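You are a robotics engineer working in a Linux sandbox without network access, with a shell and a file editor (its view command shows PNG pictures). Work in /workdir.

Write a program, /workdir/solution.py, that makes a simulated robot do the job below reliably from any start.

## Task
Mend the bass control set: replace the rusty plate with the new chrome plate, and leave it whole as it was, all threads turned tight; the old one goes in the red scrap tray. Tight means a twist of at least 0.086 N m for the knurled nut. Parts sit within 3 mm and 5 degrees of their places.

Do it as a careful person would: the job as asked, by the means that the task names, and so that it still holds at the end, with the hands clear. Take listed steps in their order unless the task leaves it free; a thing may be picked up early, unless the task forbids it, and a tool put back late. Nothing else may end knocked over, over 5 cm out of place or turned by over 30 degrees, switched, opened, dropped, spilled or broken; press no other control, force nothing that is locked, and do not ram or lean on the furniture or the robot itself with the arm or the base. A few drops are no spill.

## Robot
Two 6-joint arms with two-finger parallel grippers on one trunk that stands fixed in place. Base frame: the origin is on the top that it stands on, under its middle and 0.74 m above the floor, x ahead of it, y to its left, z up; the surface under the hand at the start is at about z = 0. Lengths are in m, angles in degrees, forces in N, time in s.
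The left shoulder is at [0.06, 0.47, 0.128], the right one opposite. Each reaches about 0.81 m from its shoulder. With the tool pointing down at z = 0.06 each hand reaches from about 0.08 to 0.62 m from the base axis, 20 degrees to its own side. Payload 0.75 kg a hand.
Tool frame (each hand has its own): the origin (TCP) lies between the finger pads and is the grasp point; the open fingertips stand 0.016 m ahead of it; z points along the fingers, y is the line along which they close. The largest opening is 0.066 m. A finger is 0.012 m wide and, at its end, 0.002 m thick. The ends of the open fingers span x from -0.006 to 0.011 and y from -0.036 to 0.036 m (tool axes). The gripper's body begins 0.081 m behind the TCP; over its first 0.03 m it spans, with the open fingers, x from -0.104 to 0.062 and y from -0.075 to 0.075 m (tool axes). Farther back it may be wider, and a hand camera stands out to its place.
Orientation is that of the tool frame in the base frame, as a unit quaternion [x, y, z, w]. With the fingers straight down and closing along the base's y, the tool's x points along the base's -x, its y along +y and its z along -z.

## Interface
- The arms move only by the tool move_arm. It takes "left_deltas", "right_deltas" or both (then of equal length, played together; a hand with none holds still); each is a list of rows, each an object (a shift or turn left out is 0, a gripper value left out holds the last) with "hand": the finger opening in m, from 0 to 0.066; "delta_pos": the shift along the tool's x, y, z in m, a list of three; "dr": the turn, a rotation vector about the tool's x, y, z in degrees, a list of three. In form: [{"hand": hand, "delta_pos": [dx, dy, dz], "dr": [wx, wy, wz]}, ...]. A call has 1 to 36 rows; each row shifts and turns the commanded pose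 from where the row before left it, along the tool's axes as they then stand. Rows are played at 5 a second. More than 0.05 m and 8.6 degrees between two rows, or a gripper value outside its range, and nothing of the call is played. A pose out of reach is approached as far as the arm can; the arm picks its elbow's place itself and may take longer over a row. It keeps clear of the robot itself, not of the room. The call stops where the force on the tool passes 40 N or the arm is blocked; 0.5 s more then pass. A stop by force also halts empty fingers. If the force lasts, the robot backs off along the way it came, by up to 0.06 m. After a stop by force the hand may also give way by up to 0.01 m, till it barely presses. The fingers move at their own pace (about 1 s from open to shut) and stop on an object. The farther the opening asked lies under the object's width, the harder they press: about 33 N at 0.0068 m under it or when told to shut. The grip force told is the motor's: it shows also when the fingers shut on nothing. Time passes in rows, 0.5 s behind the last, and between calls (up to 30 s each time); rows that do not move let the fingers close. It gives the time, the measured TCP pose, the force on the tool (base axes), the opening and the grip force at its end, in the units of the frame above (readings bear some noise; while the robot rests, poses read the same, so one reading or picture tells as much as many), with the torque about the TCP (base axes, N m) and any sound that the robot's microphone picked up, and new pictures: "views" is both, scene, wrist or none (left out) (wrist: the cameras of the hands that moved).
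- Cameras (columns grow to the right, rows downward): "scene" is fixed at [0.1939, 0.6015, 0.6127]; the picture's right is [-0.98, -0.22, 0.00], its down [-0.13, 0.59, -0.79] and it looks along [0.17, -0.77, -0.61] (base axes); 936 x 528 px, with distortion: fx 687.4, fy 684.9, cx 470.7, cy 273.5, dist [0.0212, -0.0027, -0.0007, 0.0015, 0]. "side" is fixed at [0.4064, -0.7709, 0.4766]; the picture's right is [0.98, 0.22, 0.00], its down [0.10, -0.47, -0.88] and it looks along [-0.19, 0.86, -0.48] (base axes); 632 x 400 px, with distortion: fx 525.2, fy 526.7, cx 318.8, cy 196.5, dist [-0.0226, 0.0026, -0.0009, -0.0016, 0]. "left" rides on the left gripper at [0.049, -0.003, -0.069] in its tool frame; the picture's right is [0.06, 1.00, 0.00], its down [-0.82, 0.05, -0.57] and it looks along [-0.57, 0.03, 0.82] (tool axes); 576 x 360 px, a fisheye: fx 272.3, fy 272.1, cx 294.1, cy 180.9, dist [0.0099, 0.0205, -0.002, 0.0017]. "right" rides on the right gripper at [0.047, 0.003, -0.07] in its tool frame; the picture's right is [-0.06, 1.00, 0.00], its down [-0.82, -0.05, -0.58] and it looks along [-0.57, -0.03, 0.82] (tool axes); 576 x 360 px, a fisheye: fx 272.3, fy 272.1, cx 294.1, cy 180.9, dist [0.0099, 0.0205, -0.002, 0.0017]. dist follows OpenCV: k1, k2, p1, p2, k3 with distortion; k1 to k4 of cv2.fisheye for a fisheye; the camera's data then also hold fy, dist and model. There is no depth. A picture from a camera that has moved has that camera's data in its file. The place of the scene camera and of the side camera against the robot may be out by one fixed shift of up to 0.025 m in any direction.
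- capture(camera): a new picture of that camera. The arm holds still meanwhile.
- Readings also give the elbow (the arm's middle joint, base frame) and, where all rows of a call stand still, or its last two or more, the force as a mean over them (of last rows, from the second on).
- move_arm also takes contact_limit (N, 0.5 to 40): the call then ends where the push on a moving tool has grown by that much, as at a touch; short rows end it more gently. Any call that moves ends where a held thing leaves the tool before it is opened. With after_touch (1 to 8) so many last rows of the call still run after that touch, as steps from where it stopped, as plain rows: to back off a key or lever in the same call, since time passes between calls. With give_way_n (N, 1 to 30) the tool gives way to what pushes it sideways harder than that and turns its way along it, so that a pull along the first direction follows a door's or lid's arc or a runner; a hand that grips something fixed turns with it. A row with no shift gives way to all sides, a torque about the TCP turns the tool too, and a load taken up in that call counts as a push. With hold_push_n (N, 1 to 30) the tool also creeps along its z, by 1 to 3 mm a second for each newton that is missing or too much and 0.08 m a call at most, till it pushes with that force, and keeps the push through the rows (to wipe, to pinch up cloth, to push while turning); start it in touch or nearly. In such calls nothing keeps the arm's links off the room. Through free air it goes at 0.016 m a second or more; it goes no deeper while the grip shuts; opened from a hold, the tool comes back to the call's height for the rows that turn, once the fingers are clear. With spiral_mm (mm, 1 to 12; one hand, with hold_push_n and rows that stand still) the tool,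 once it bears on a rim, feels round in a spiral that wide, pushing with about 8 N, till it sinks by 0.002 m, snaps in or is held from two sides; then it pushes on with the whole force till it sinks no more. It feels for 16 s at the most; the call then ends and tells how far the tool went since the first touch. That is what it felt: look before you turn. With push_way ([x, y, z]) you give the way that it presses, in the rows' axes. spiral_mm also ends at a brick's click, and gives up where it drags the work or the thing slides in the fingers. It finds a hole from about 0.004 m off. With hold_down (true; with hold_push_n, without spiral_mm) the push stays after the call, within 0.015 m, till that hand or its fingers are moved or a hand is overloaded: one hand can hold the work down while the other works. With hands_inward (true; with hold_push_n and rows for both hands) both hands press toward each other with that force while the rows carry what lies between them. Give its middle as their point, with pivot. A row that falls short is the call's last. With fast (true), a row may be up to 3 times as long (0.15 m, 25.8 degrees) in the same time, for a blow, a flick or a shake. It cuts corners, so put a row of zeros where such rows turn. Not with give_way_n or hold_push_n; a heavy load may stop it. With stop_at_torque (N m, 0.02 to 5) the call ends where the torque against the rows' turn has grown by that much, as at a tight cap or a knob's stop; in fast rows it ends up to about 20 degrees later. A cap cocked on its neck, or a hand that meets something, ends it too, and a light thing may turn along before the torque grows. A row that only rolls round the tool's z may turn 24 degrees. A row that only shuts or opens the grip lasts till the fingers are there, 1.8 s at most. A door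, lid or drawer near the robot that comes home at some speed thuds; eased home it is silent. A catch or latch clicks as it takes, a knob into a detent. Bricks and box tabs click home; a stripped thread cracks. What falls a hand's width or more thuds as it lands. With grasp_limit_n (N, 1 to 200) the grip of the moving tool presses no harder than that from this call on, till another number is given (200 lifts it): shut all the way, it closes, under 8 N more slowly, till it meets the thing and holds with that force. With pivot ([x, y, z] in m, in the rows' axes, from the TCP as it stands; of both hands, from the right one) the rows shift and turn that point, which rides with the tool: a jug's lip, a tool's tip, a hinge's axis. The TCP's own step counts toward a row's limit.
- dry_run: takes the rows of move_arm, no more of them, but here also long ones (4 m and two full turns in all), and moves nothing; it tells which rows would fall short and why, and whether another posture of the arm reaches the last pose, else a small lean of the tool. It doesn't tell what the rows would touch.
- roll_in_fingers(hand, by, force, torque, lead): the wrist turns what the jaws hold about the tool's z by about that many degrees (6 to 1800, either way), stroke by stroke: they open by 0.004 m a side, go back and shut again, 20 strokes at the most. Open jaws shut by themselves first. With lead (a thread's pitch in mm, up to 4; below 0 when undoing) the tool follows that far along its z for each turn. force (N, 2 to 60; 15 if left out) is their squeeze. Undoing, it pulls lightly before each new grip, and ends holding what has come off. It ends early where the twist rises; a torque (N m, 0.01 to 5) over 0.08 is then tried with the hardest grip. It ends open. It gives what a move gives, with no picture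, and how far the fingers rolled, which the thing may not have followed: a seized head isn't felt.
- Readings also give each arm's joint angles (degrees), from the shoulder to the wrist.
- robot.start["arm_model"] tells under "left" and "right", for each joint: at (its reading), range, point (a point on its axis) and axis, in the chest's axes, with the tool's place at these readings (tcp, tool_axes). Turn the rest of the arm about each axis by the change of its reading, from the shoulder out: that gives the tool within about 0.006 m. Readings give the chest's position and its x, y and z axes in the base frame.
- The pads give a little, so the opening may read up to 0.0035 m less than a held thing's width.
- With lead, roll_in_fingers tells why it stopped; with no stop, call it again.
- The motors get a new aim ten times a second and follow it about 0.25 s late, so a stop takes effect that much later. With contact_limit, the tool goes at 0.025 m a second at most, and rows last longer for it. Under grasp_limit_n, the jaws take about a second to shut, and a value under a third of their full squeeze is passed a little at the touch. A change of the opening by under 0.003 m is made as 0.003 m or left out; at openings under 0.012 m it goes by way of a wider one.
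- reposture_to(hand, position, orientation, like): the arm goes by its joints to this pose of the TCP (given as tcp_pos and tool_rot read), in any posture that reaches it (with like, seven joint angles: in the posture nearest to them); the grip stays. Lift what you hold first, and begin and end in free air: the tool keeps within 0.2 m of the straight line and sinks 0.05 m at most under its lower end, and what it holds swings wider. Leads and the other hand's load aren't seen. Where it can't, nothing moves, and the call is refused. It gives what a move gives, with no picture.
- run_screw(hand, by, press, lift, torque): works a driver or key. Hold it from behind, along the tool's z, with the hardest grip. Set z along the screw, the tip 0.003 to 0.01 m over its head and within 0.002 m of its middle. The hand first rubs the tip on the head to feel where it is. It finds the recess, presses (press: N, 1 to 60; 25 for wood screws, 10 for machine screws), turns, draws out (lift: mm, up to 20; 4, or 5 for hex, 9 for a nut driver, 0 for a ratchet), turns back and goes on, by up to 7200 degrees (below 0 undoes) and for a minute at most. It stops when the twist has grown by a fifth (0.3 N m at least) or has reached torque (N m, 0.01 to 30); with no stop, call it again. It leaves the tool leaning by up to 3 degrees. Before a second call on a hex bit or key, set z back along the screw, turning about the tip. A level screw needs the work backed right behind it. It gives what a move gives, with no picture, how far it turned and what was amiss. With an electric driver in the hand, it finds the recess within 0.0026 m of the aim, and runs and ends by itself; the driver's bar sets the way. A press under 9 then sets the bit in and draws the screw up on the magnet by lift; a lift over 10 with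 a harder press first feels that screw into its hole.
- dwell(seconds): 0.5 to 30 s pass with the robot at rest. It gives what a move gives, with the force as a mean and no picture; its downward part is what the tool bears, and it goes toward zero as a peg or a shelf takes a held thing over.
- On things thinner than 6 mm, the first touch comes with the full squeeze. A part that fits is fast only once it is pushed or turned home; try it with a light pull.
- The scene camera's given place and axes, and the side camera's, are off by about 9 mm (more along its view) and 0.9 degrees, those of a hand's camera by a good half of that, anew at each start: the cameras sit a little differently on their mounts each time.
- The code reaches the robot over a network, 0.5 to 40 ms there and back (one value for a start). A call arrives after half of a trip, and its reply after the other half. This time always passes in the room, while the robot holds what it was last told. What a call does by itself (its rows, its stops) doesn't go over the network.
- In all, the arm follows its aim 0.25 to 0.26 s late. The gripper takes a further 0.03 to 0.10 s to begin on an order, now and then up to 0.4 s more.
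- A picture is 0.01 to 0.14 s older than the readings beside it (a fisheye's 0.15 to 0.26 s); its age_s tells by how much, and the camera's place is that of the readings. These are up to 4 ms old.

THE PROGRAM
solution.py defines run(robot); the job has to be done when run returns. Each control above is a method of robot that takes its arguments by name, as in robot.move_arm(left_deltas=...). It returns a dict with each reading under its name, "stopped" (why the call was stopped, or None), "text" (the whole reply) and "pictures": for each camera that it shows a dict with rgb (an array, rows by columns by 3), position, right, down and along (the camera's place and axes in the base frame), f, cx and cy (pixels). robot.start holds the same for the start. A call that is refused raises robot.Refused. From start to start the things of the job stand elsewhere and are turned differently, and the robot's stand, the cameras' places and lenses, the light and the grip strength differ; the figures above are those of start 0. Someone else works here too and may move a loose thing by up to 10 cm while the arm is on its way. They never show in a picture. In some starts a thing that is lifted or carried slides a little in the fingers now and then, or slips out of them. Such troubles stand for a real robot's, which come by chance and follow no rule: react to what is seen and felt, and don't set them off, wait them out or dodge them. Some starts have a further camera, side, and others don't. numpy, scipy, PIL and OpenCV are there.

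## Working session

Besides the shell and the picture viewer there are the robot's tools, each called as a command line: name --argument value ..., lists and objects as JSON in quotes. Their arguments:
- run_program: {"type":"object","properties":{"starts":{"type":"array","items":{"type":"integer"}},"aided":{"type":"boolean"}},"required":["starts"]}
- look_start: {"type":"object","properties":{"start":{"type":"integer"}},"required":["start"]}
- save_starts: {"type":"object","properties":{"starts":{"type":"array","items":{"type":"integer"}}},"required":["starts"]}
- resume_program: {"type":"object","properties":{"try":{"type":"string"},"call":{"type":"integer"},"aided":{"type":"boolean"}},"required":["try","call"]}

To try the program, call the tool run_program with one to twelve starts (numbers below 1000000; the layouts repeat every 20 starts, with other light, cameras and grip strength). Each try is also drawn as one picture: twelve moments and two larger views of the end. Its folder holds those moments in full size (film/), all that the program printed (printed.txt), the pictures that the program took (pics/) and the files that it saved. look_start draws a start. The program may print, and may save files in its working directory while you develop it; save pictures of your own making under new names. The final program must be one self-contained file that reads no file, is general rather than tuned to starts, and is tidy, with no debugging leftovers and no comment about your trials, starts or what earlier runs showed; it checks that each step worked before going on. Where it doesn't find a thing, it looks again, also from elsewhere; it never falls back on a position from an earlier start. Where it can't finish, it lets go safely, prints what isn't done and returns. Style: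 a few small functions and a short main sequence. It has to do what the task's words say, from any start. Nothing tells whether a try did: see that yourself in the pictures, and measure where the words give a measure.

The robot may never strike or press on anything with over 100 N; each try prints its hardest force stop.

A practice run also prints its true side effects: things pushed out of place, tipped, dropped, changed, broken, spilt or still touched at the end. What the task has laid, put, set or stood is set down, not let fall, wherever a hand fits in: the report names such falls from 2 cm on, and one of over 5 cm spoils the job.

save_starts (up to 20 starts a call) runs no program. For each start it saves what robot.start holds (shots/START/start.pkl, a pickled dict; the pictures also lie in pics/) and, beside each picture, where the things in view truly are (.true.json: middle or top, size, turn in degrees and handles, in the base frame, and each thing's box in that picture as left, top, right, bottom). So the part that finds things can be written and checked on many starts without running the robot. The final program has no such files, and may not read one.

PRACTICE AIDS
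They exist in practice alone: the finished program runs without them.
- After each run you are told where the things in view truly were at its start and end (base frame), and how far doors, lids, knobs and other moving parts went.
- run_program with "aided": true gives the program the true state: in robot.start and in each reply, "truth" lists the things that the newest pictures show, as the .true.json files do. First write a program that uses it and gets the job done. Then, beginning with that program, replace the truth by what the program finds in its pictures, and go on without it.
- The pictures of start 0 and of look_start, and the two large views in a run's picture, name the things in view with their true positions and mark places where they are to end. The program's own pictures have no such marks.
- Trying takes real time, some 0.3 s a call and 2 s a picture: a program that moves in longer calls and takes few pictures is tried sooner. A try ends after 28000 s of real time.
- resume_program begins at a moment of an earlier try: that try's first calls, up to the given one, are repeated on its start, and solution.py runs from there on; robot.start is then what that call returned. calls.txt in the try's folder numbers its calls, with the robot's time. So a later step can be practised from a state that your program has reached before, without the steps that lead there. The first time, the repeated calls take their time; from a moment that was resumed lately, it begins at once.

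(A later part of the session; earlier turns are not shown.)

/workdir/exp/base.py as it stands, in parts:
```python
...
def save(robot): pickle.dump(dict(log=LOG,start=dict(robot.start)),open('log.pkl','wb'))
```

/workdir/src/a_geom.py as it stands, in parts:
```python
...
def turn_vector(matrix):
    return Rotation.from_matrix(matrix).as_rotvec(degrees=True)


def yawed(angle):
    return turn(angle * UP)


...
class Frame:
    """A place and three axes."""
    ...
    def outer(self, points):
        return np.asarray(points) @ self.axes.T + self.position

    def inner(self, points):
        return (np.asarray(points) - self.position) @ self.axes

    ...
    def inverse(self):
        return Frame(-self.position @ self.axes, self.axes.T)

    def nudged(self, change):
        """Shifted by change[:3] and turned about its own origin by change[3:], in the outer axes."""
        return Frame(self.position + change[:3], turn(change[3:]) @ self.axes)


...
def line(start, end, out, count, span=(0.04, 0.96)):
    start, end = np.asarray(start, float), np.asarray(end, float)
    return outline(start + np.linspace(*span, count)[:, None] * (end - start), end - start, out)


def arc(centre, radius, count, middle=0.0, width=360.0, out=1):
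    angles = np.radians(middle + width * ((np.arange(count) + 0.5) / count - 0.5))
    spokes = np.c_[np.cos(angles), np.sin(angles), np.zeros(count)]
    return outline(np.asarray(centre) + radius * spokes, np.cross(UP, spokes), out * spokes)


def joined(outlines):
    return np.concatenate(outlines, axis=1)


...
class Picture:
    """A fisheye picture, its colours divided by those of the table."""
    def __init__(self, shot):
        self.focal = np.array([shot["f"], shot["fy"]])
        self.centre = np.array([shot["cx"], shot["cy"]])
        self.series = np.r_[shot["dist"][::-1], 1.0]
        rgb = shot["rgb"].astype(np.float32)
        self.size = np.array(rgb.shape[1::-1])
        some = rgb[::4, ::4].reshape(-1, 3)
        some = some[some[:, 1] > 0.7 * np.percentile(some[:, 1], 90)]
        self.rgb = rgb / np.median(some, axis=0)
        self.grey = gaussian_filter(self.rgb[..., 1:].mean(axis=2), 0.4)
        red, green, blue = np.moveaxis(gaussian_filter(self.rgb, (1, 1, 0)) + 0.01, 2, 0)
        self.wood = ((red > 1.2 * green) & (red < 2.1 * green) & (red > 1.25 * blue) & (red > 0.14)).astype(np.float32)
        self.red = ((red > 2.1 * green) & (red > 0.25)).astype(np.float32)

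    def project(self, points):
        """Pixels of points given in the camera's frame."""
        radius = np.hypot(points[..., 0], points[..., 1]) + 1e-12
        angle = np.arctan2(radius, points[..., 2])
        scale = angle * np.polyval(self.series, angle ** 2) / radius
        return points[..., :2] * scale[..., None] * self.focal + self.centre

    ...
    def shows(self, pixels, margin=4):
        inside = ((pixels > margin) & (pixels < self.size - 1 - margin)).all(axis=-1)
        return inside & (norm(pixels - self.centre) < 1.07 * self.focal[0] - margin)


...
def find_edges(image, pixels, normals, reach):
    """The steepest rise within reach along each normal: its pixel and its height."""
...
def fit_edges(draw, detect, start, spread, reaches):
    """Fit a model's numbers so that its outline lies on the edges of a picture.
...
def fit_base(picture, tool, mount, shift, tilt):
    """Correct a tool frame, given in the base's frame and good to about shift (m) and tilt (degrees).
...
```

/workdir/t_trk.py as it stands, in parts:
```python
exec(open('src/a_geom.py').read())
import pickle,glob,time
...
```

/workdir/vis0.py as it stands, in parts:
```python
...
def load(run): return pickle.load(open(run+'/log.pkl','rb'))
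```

View /workdir/start0/pics/000_scene.png

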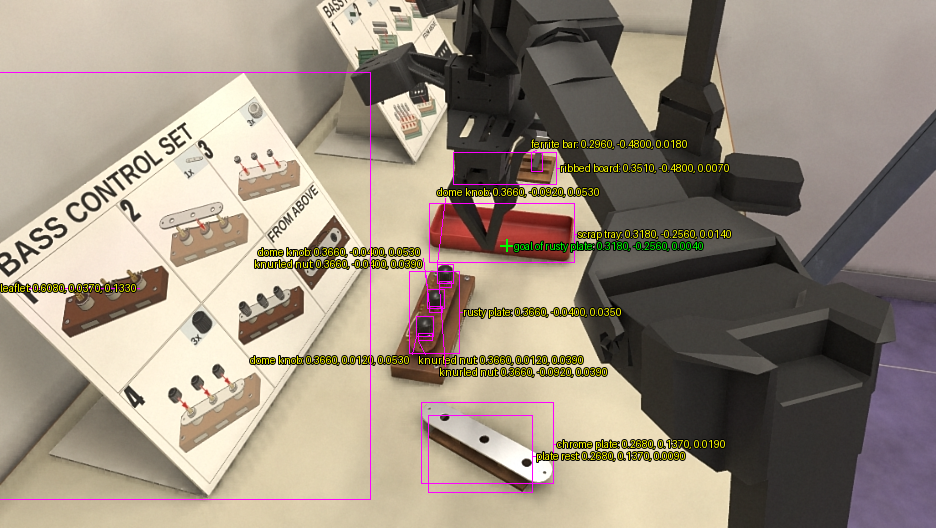

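```bash
cd /workdir; ls runs/017_start4 runs/017_start4/pics; cat shots/4/pics/*scene*.true.json 2>/dev/null | head -c 5000; ls shots/4 shots/4/pics; cat mont.py; cat t_log.py
```

```text
runs/017_start4:
calls.txt
film
film.png
log.pkl
pics
printed.txt
solution.py

runs/017_start4/pics:
654_left.json
654_left.png
789_right.json
789_right.png
792_right.json
792_right.png
809_right.json
809_right.png
816_right.json
816_right.png
831_right.json
831_right.png
835_right.json
835_right.png
854_right.json
854_right.png
874_right.json
874_right.png
880_left.json
880_left.png
883_left.json
883_left.png
886_left.json
886_left.png
{"time_s": 0.0, "things": [{"name": "chrome plate", "centre": [0.296, 0.291, 0.019], "size": [0.16, 0.032, 0.002], "yaw": -29.0, "tilt": 0, "foot_top_z": [0.018, 0.02], "box": [363, 429, 509, 502]}, {"name": "knurled nut", "centre": [0.266, 0.112, 0.039], "size": [0.017, 0.017, 0.006], "yaw": -90.0, "tilt": 0, "foot_top_z": [0.036, 0.042], "box": [446, 326, 462, 333]}, {"name": "dome knob", "centre": [0.266, 0.112, 0.053], "size": [0.02, 0.02, 0.018], "yaw": -90.0, "tilt": 0, "foot_top_z": [0.044, 0.062], "box": [445, 308, 462, 328]}, {"name": "knurled nut", "centre": [0.266, 0.06, 0.039], "size": [0.017, 0.017, 0.006], "yaw": -90.0, "tilt": 0, "foot_top_z": [0.036, 0.042], "box": [445, 298, 458, 303]}, {"name": "dome knob", "centre": [0.266, 0.06, 0.053], "size": [0.02, 0.02, 0.018], "yaw": -90.0, "tilt": 0, "foot_top_z": [0.044, 0.062], "box": [443, 280, 460, 300]}, {"name": "knurled nut", "centre": [0.266, 0.008, 0.039], "size": [0.017, 0.017, 0.006], "yaw": -90.0, "tilt": 0, "foot_top_z": [0.036, 0.042], "box": [443, 271, 457, 277]}, {"name": "dome knob", "centre": [0.266, 0.008, 0.053], "size": [0.02, 0.02, 0.018], "yaw": -90.0, "tilt": 0, "foot_top_z":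 [0.044, 0.062], "box": [441, 255, 457, 273]}, {"name": "rusty plate", "centre": [0.266, 0.06, 0.035], "size": [0.16, 0.032, 0.002], "yaw": -90.0, "tilt": 0, "foot_top_z": [0.034, 0.036], "box": [437, 263, 468, 345]}, {"name": "red scrap tray", "top": [0.298, -0.105, 0.004], "size": [0.076, 0.2], "yaw": 82.0}, {"name": "scrap tray", "centre": [0.298, -0.105, 0.014], "size": [0.085, 0.21, 0.028], "yaw": 82.0, "tilt": 0, "foot_top_z": [0.0, 0.028], "box": [347, 213, 497, 264]}, {"name": "plate rest", "centre": [0.296, 0.291, 0.009], "size": [0.04, 0.12, 0.018], "yaw": -119.0, "tilt": 0, "foot_top_z": [0.0, 0.018], "box": [373, 443, 487, 514]}, {"name": "leaflet", "centre": [0.549, 0.128, 0.133], "size": [0.42, 0.193, 0.265], "yaw": -90.0, "tilt": 0, "foot_top_z": [0.0, 0.265], "box": [-21, 87, 315, 545]}, {"name": "keeper bar", "centre": [0.306, -0.38, 0.018], "size": [0.066, 0.009, 0.007], "yaw": -90.0, "tilt": 0, "foot_top_z": [0.014, 0.021], "box": [414, 135, 420, 156]}, {"name": "keeper bar", "centre": [0.251, -0.38, 0.018], "size": [0.066, 0.009, 0.007], "yaw": -90.0, "tilt": 0, "foot_top_z": [0.014, 0.021], "box": [445, 134, 452, 155]}, {"name": "ribbed board", "centre": [0.251, -0.38, 0.007], "size": [0.09, 0.17, 0.014], "yaw": -90.0, "tilt": 0, "foot_top_z": [0.0, 0.014], "box": [400, 136, 499, 167]}, {"name": "ferrite bar", "centre": [0.196, -0.38, 0.018], "size": [0.056, 0.011, 0.007], "yaw": -90.0, "tilt": 0, "foot_top_z": [0.014, 0.021], "box": [475, 134, 483, 152]}]}shots/4:
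pics
start.pkl

shots/4/pics:
000_left.json
000_left.png
000_left.true.json
000_right.json
000_right.png
000_right.true.json
000_scene.json
000_scene.png
000_scene.true.json
000_side.json
000_side.png
000_side.true.json
import sys
from PIL import Image, ImageDraw
def mont(files,out,cols=2,scale=1.5,crop=None):
    ims=[]
    for f in files:
        m=Image.open(f).convert('RGB')
        if crop: m=m.crop(crop)
        m=m.resize((int(m.width*scale),int(m.height*scale)),Image.BICUBIC)
        ImageDraw.Draw(m).text((3,3),f.split('/')[-1],fill=(0,255,0))
        ims.append(m)
    w=max(m.width for m in ims);h=max(m.height for m in ims)
    W=Image.new('RGB',(w*cols,h*((len(ims)+cols-1)//cols)))
    for i,m in enumerate(ims): W.paste(m,((i%cols)*w,(i//cols)*h))
    W.save(out)
if __name__=='__main__':
    a=sys.argv[1:]
    crop=tuple(map(int,a[3].split(','))) if a[3]!='-' else None
    mont(a[4:],a[0],int(a[1]),float(a[2]),crop)
import sys,pickle,numpy as np
from scipy.spatial.transform import Rotation as Rot
np.set_printoptions(precision=1,suppress=True,linewidth=200)
D=pickle.load(open(sys.argv[1]+'/log.pkl','rb')); a,b=int(sys.argv[2]),int(sys.argv[3])
h='left'
for l in D['log']:
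    for s in ('left','right'):
        if s+'_deltas' in l['k']: h=s
    if not a<=l['n']<=b: continue
    r=l['r']
    if l['name']=='capture': print(l['n'],'capture',l['k']['camera'],l['arm']['error']*[1e3,1e3,1e3,1,1,1] if 'arm' in l else ''); continue
    R=Rot.from_quat(r[h+'_tool_rot']).as_matrix(); rows=l['k'].get(h+'_deltas',[])
    d=R@np.sum([x.get('delta_pos',[0,0,0]) for x in rows]+[[0,0,0]],axis=0); w=R@np.sum([x.get('dr',[0,0,0]) for x in rows]+[[0,0,0]],axis=0)
    print(l['n'],h[0],l['name'][:5],len(rows),'d',d*1000,'w',w if abs(w).max()>0.05 else '','p',np.array(r[h+'_tcp_pos'])*1000,'F',np.array(r.get(h+'_mean force',r[h+'_wrist_force'])),'tz',r[h+'_torque'][2],'o',r[h+'_gripper_width'])
```

```bash
cd /workdir; python3 mont.py pics/m1.png 2 1.5 - runs/017_start4/pics/{880,883,886}_left.png runs/017_start4/pics/{789,809,816}_right.png
```

```text
(no output)
```

View /workdir/pics/m1.png

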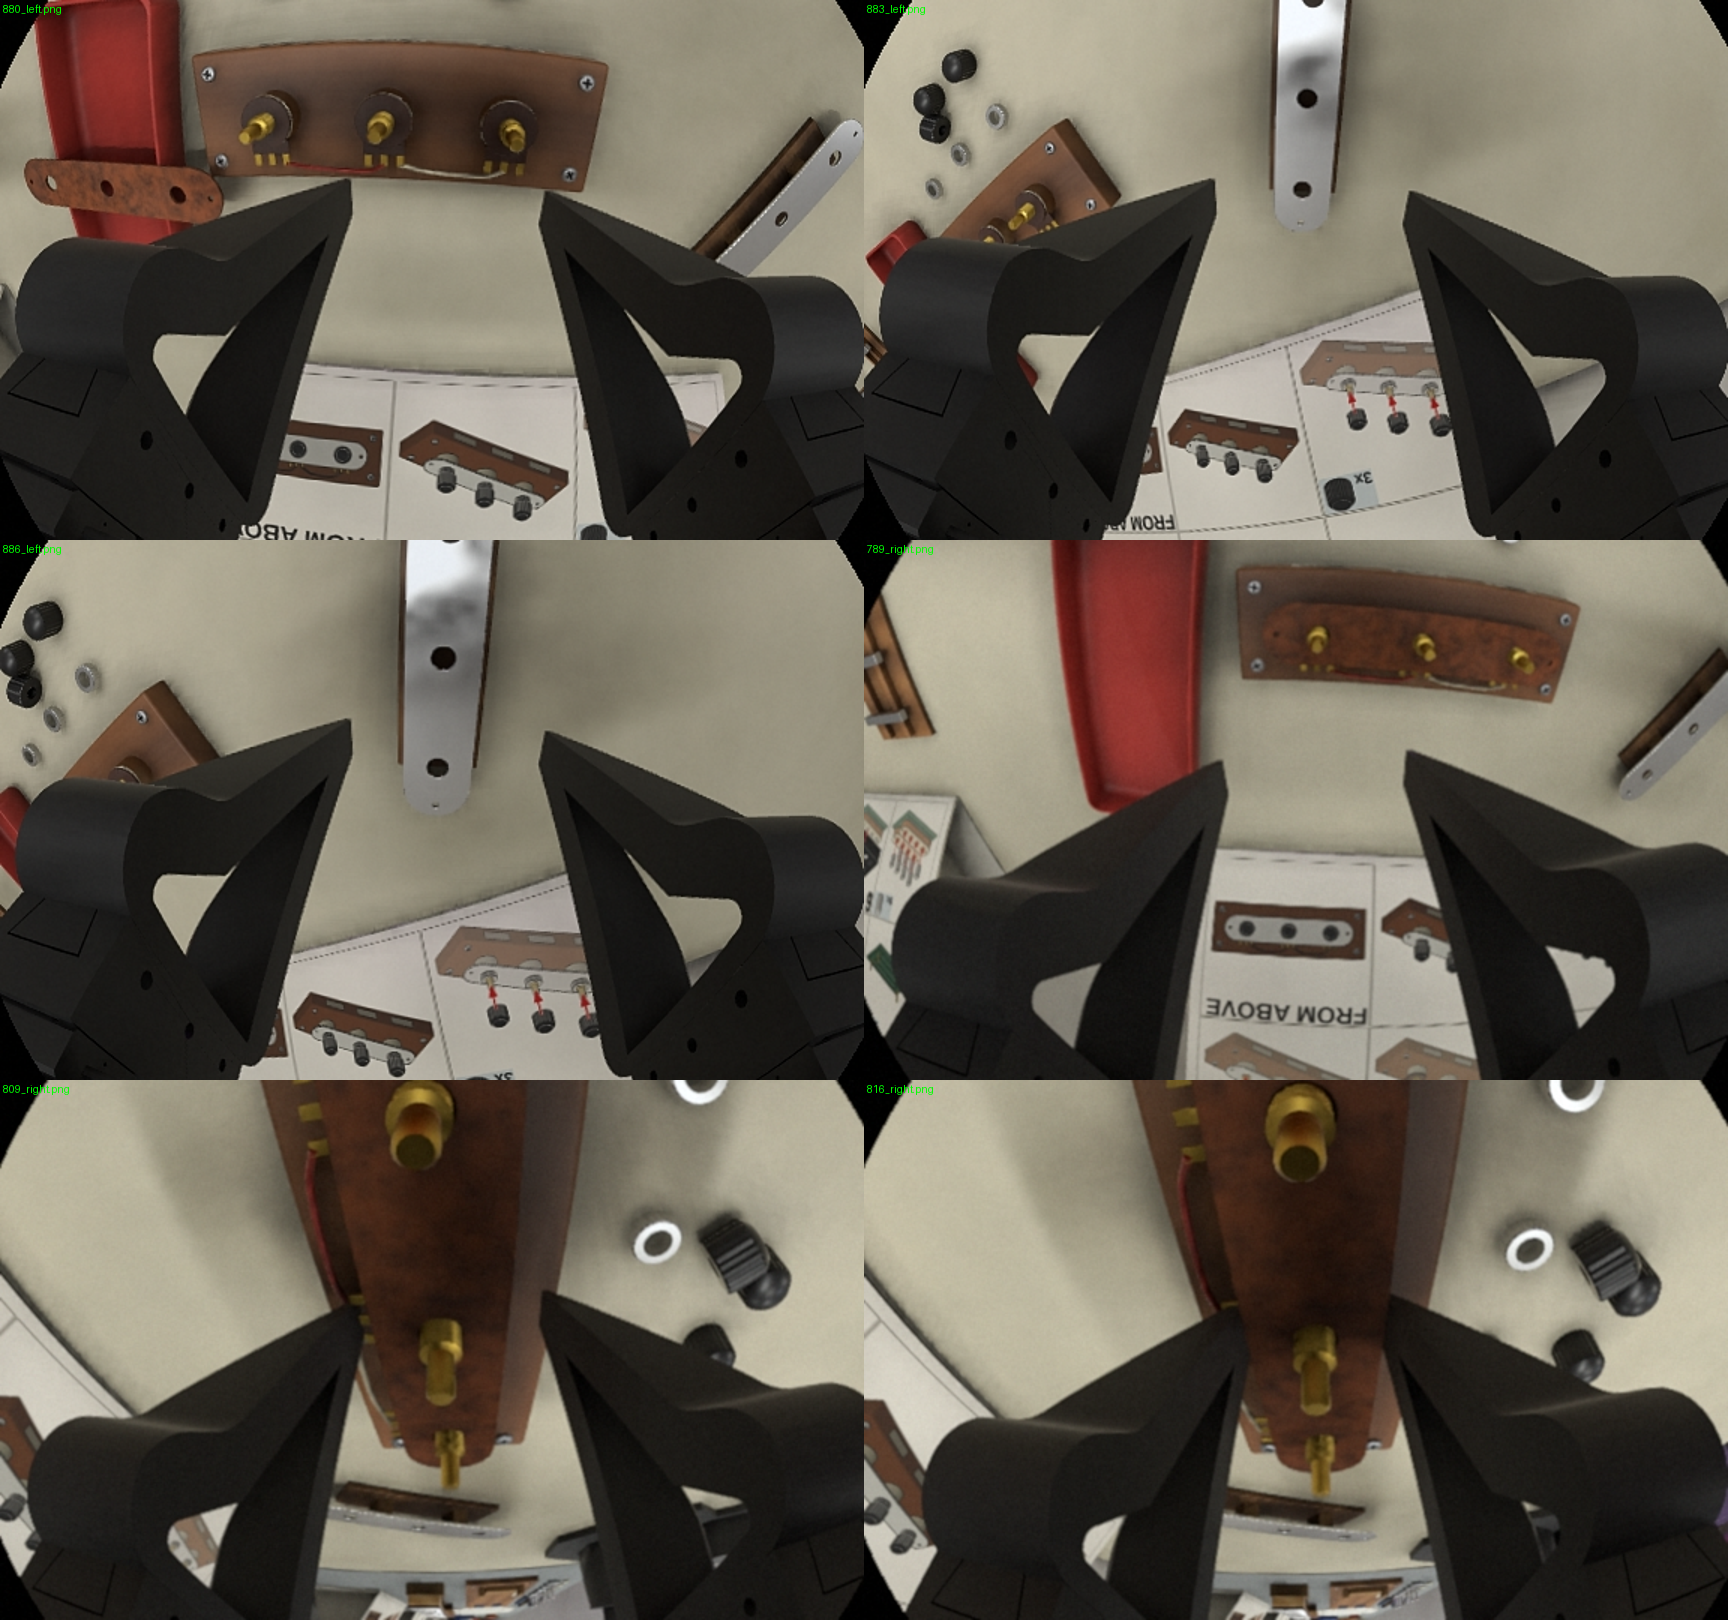

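```bash
cd /workdir; ls runs/016_start4/pics/*.png | xargs -n1 basename | tr '\n' ' '; python3 mont.py pics/m1.png 6 1.3 190,0,400,190 $(ls runs/016_start4/pics/*.png | tail -24)
```

```text
000_left.png 000_right.png 000_scene.png 000_side.png 003_right.png 006_right.png 009_left.png 012_left.png 014_left.png 019_left.png 056_left.png 104_left.png 109_left.png 146_left.png 193_left.png 199_left.png 234_left.png 257_left.png 263_left.png 340_left.png 345_left.png 391_left.png 397_left.png 473_left.png 477_left.png 522_left.png 529_left.png 604_left.png 608_left.png 653_left.png 
```

View /workdir/pics/m1.png

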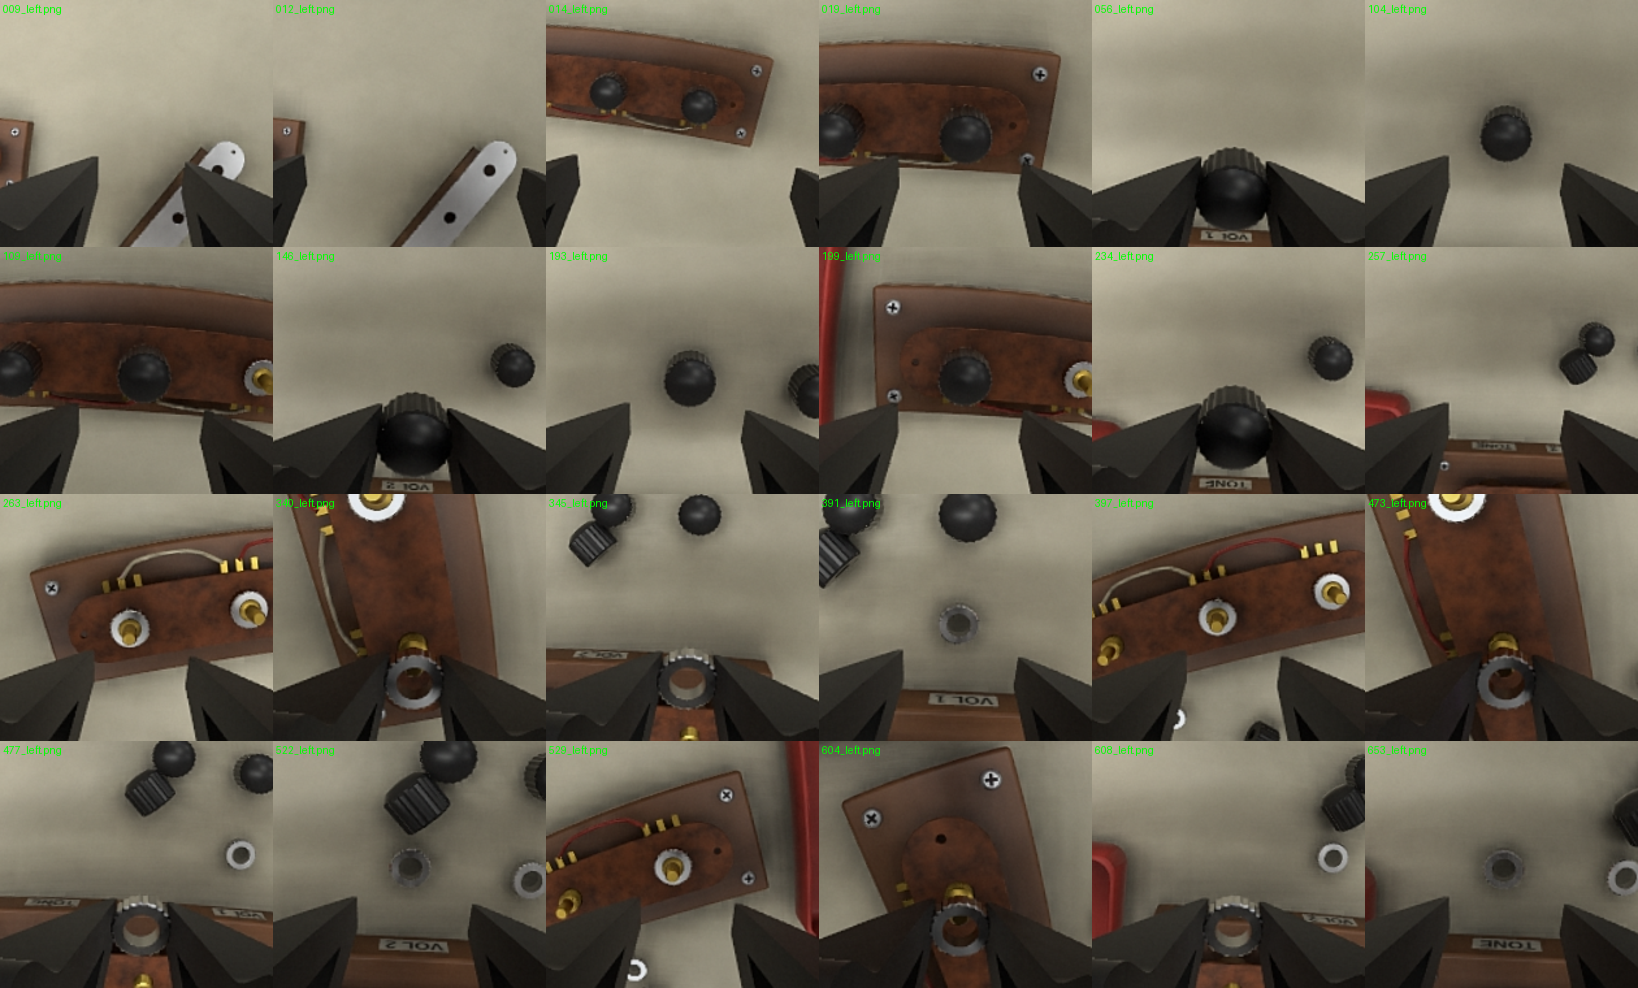

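```bash
cd /workdir; cat > t_col.py <<'E'
import sys,json,numpy as np
from PIL import Image
exec(open('src/a_geom.py').read())
def pic(f):
    j=json.load(open(f[:-4]+'.json')); j['rgb']=np.array(Image.open(f).convert('RGB')); return Picture(j)
if __name__=='__main__':
    rows=[]
    for f in sys.argv[1:]:
        p=pic(f); r,g,b=np.moveaxis(gaussian_filter(p.rgb,(0.7,0.7,0)),2,0)
        a=np.clip(p.rgb*170,0,255); c=np.clip(128+500*np.log((b+.03)/(r+.03)),0,255); d=np.clip(128+500*(b-r),0,255)
        rows.append(np.concatenate([a,np.repeat(c[...,None],3,2),np.repeat(d[...,None],3,2)],0 if 0 else 1).reshape(360,3,576,3)[:200,:,180:410].transpose(1,0,2,3).reshape(-1,230,3))
    Image.fromarray(np.concatenate(rows,1).astype(np.uint8)).resize((int(len(rows)*230*1.2),int(600*1.2))).save('pics/m1.png')
E
python3 t_col.py runs/016_start4/pics/{345,391,522,604,653}_left.png runs/017_start4/pics/{883,886}_left.png
```

```text
(no output)
```

View /workdir/pics/m1.png

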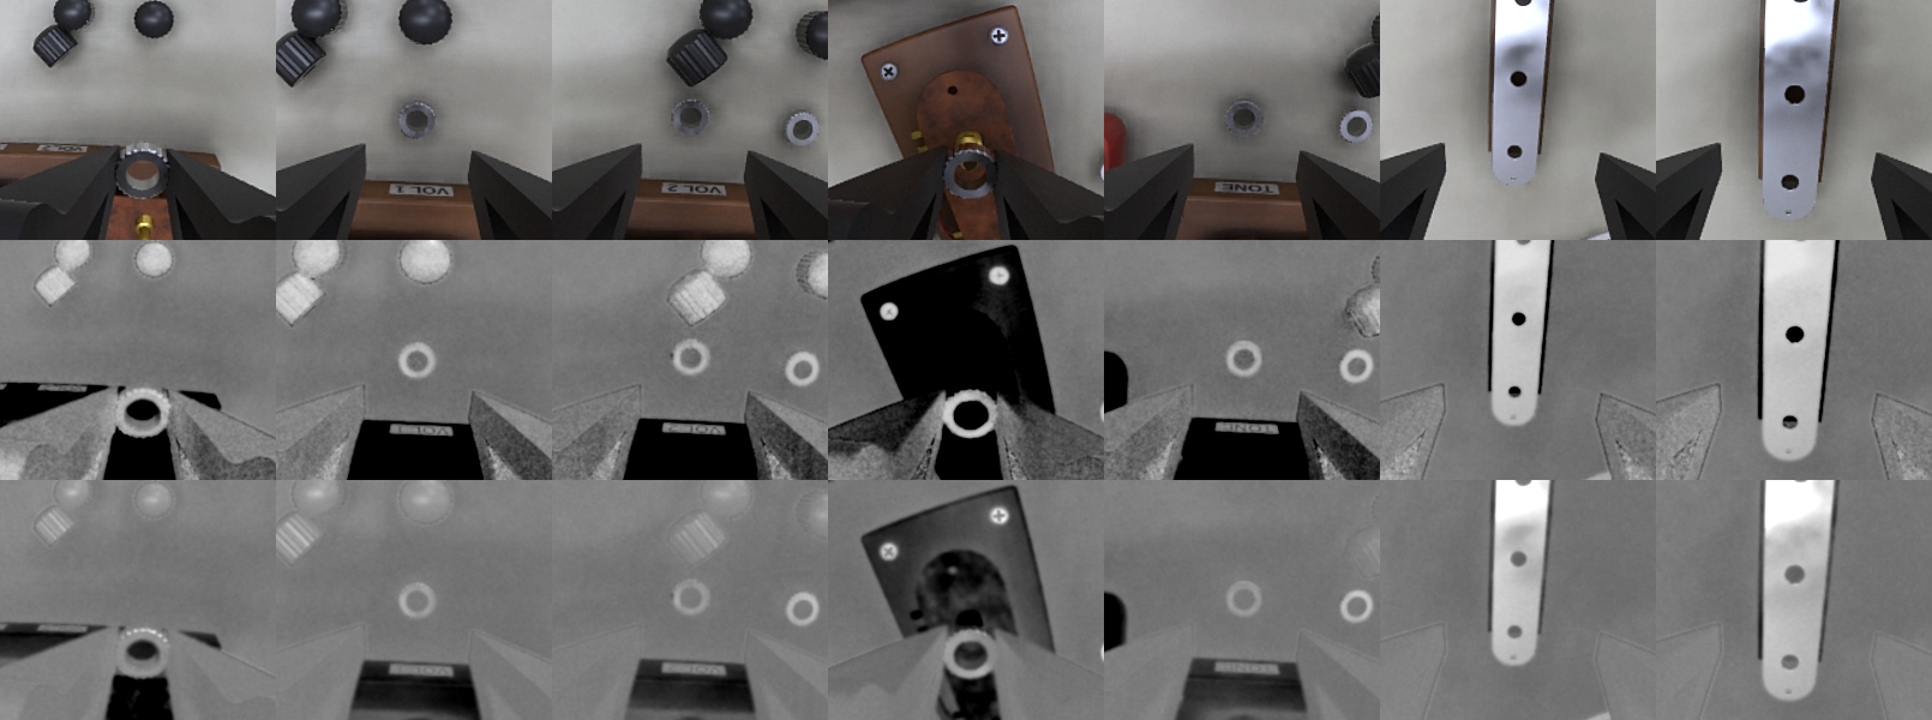

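```bash
cd /workdir; python3 - <<'E'
import re
s=open('src/a_geom.py').read()
s=s.replace("""        self.red = ((red > 2.1 * green) & (red > 0.25)).astype(np.float32)
""","""        self.red = ((red > 2.1 * green) & (red > 0.25)).astype(np.float32)
        sharp = gaussian_filter(self.rgb, (0.6, 0.6, 0)) + 0.03
        self.metal = np.clip(np.log(sharp[..., 2] / sharp[..., 0]) / 0.16, 0, 1)
""")
open('src/a_geom.py','w').write(s)
E
cat > lg.py <<'E'
import sys,glob,pickle,numpy as np
from PIL import Image, ImageDraw
for f in sorted(glob.glob('/workdir/src/*.py')): exec(open(f).read())
np.set_printoptions(precision=2,suppress=True,linewidth=200)
def caps(run):
    D=pickle.load(open(run+'/log.pkl','rb')); out=[]
    for l in D['log']:
        if l['name']=='capture' and 'arm' in l:
            a=l['arm']; out.append(dict(n=l['n'],shot=l['r']['pictures'][a['side']],read=Frame(*a['read']),error=a['error'],tool=Frame(*a['read']).nudged(a['error']),mount=Frame(*a['mount']),opening=a['opening'],side=a['side']))
    return out,D
def overlay(shot,pts,met=None,s=3,crop=None):
    im=Image.fromarray(shot['rgb']).resize((576*s,360*s),Image.BICUBIC); d=ImageDraw.Draw(im)
    for i,p in enumerate(pts):
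        x,y=(p+0.5)*s; d.ellipse([x-1.5,y-1.5,x+1.5,y+1.5],fill=(0,255,0) if met is None or met[i] else (255,0,255))
    return im.crop([c*s for c in crop]) if crop else im
def tile(ims,cols,out='/workdir/pics/m1.png'):
    w=max(m.width for m in ims);h=max(m.height for m in ims)
    W=Image.new('RGB',(w*cols,h*((len(ims)+cols-1)//cols)))
    for i,m in enumerate(ims): W.paste(m,((i%cols)*w,(i//cols)*h))
    W.save(out)
E
cat > t_plate.py <<'E'
from lg import *
C,D=caps('runs/017_start4')
ims=[]
for c in C[-2:]:
    p=Picture(c['shot']); cam=c['tool']@c['mount']; P=Frame([0.296,0.291,0.020],yawed(61))
    def model(q):
        w,rh,pitch,L=0.016+q[0],0.005+q[1],0.052+q[2],0.064+q[3]
        return joined([line([s*w,-L,0],[s*w,L,0],(-s,0,0),24) for s in(-1,1)]+[arc([0,s*L,0],w,12,90*s,180,-1) for s in(-1,1)]+[arc([0,k*pitch,0],rh,16) for k in(-1,0,1)])
    def det(px,n,reach):
        f,r=find_edges(p.metal,px,n,reach); return f,(r>0.3)&p.shows(f)
    q,met=fit_edges(lambda q:p.project(cam.inner(P.nudged(q[:6]).outer(model(q[6:])))),det,np.zeros(10),[.005,.005,.003,1,1,3,.001,.001,1e-6,.002],(12,8,5,3,2,2))
    print(q*[1e3,1e3,1e3,1,1,1,1e3,1e3,1e3,1e3],met.mean())
    ims.append(overlay(c['shot'],p.project(cam.inner(P.nudged(q[:6]).outer(model(q[6:]))))[0],met,4,(230,0,350,200)))
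C,D=caps('runs/016_start4')
for c in C:
    if c['n'] in (316,321,441,444,558,561) or 1:
        pass
print([(c['n'],round(c['opening']*1e3,1)) for c in C])
for c in C:
    if not 0.014<c['opening']<0.0165: continue
    p=Picture(c['shot']); cam=c['mount']; N=Frame([0.003,0,0.0112],np.eye(3))
    model=lambda q: joined([arc([0,0,0],0.0085+q[0],24,out=-1),arc([0,0,0],0.0047+q[1],24)])
    q,met=fit_edges(lambda q:p.project(cam.inner(N.nudged(q[:6]).outer(model(q[6:])))),det,np.zeros(8),[.003,.001,1e-5,.01,.01,.01,.001,.001],(8,5,3,2,2))
    print(c['n'],q*[1e3,1e3,1e3,1,1,1,1e3,1e3],met.mean())
    ims.append(overlay(c['shot'],p.project(cam.inner(N.nudged(q[:6]).outer(model(q[6:]))))[0],met,4,(230,0,350,200)))
tile(ims[:5],5)
E
python3 t_plate.py
```

```text
[-4.75 -5.12  0.49 -0.14  0.23 -0.1  -0.35 -0.08  0.   -0.29] 0.725
[-4.54 -4.34  0.54 -0.12  0.41 -0.12 -0.41 -0.11  0.    0.03] 0.6916666666666667
[(3, 25.5), (5, 65.5), (8, 25.2), (10, 65.3), (12, 65.3), (16, 36.2), (48, 18.8), (90, 33.9), (95, 36.8), (127, 18.8), (169, 33.9), (174, 36.8), (206, 18.8), (228, 33.9), (233, 27.8), (303, 14.8), (307, 14.8), (351, 33.6), (357, 27.8), (428, 14.8), (432, 14.8), (476, 33.6), (482, 27.8), (554, 14.8), (558, 14.8), (602, 33.6)]
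303 [-1.74  0.22 -0.    0.    0.    0.   -0.22  0.81] 0.8333333333333334
307 [-1.81  0.23 -0.    0.    0.    0.   -0.31  1.19] 0.5833333333333334
428 [-1.73  0.44 -0.    0.    0.   -0.   -0.21  1.05] 0.8125
432 [-1.17  0.34 -0.    0.    0.   -0.   -0.13  0.53] 0.5625
554 [-1.86  0.3  -0.    0.   -0.    0.   -0.42  1.07] 0.75
558 [-1.55  0.38 -0.    0.    0.    0.    0.07  1.28] 0.4583333333333333
```

View /workdir/pics/m1.png

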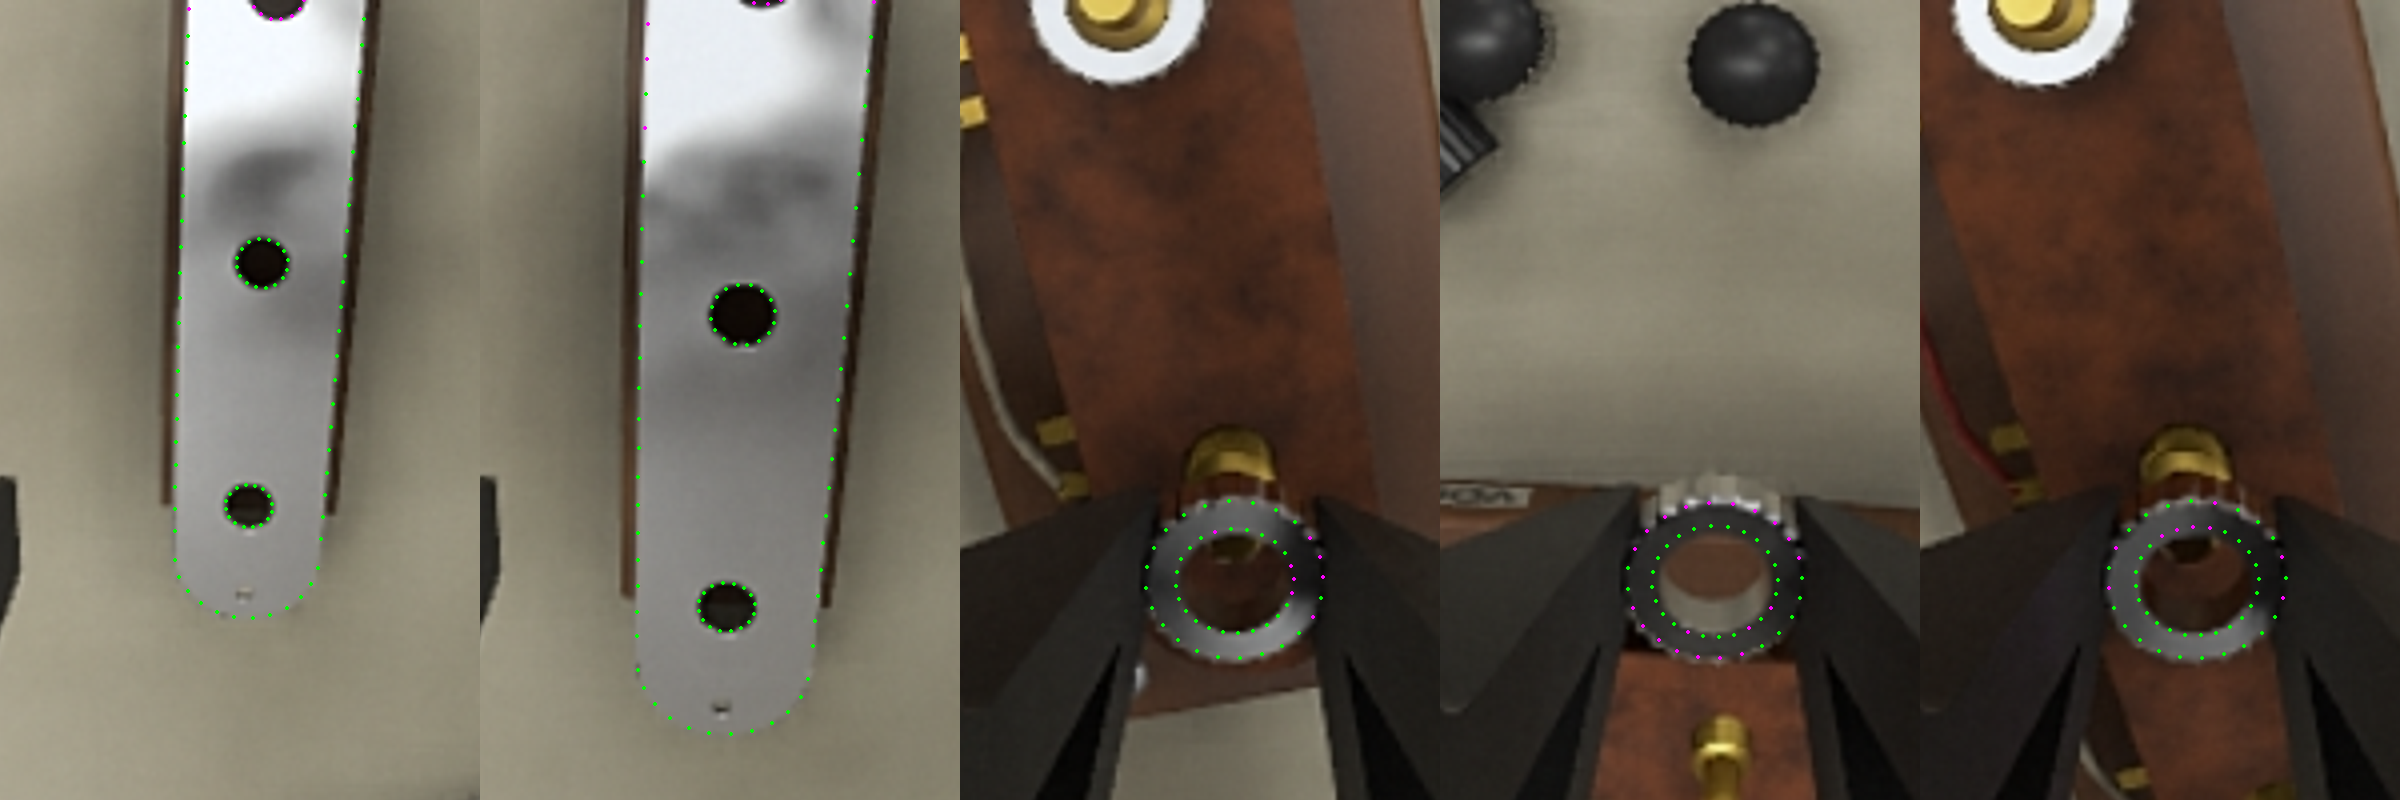

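```bash
cd /workdir; cat > t_errs.py <<'E'
from lg import *
base=Frame([0.266,0.06,0],np.eye(3))
for run in ('runs/016_start4','runs/017_start4'):
    C,D=caps(run)
    for c in C:
        if c['tool'].position[2]>0.2: continue
        p=Picture(c['shot']); t,met=fit_base(p,base.inverse()@c['tool'],c['mount'],0.003,1.5); t=base@t
        if met.sum()<30: continue
        print(c['n'],c['side'][0],(t.position*1e3).round(0),'yaw %4.0f'%np.degrees(np.arctan2(-t.axes[0,1],t.axes[1,1])),'err',(t.position-c['read'].position)*1e3,turn_vector(t.axes@c['read'].axes.T),met)
E
python3 t_errs.py; cat t_axis.py | head -50
```

```text
12 l [265. 109. 172.] yaw    6 err [-1.01 -6.41  1.27] [-2.72 -0.52  5.64] [60 32 40]
16 l [268. 110. 107.] yaw   -0 err [-2.94 -8.    2.14] [-2.28 -1.27  5.7 ] [42 24 31]
90 l [158. 108.  68.] yaw    1 err [-6.13 -9.81 -0.48] [-2.35 -0.47  5.9 ] [ 9 15 13]
95 l [271.  59. 107.] yaw    0 err [-3.74 -8.18  2.32] [-2.35 -1.38  5.74] [42 32 36]
174 l [269.   7. 107.] yaw   -0 err [-5.03 -7.3   2.64] [-2.91 -1.52  5.64] [43 24 19]
228 l [163.   6. 147.] yaw    0 err [-5.78 -8.62  0.13] [-2.76 -0.6   5.79] [25  6 16]
233 l [264. 108. 106.] yaw  165 err [-3.86 -8.45  1.51] [-1.81 -2.57  5.69] [47 20 16]
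303 l [267. 115.  71.] yaw   75 err [-2.74 -7.72  0.16] [-2.06 -1.67  5.66] [24  7  3]
307 l [205. 108. 109.] yaw    0 err [-4.37 -7.64  1.04] [-2.6  -1.1   5.68] [16  7 12]
357 l [262.  58. 113.] yaw  162 err [-3.68 -6.16  2.41] [-2.92 -1.68  5.78] [57 29 27]
428 l [267.  63.  70.] yaw   72 err [-3.38 -7.67  0.26] [-2.41 -1.66  5.74] [35  1  8]
432 l [205.  56. 108.] yaw   -0 err [-4.7  -8.07  1.72] [-2.79 -0.86  5.67] [20 11 23]
482 l [263.   6. 116.] yaw  159 err [-3.7  -6.87  4.21] [-3.06 -1.49  5.97] [55 23 20]
554 l [267.  10.  70.] yaw   69 err [-4.14 -8.56  0.23] [-2.36 -1.89  5.79] [46 18 13]
558 l [204.   5. 102.] yaw   -0 err [-5.   -8.33  2.84] [-2.98 -0.47  5.65] [14  6 10]
134 r [268.  10. 169.] yaw    5 err [ 3.98  5.03 -2.31] [-2.31 -5.9   4.39] [52 32 28]
137 r [263.  58. 103.] yaw   92 err [-0.72  4.9  -5.68] [-2.82 -6.62  5.99] [48  4 16]
154 r [263.  59.  46.] yaw   90 err [-2.96  4.46 -6.29] [-2.42 -6.79  7.01] [40  0  3]
160 r [266.  58.  44.] yaw   91 err [-3.19  4.31 -7.11] [-2.48 -6.84  7.01] [33  0  2]
175 r [266.  58.  69.] yaw   91 err [-1.74  3.66 -7.53] [-2.6  -6.93  6.42] [35  2  0]
198 r [ 297. -105.   36.] yaw   84 err [-3.54  4.17 -7.02] [-3.72 -6.57  8.69] [39  3  7]
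217 r [ 300. -107.  104.] yaw   83 err [-0.59  1.24 -9.15] [-3.95 -6.03  7.36] [45  5 10]
223 l [270.  86. 119.] yaw   -0 err [-3.45 -8.96  2.37] [-1.9  -1.24  5.78] [56 29 39]
226 l [302. 289. 153.] yaw  -30 err [-0.47 -5.6   2.5 ] [-0.91 -2.19  5.63] [13 16 23]
229 l [303. 288. 106.] yaw  -30 err [ 0.2  -6.22  1.71] [-0.83 -1.74  5.68] [ 9 14 12]
import pickle,numpy as np
np.set_printoptions(precision=2,suppress=True,linewidth=200)
O=pickle.load(open('corr.pkl','rb'))
for h in ('left','right'):
    A=np.array([o[5] for o in O if o[1]==h]).reshape(-1,9,6)*[1000,1000,1000,1,1,1]
    A=A-A[:,[1]]
    print(h); print(np.c_[A.mean(0),A.std(0)])
```

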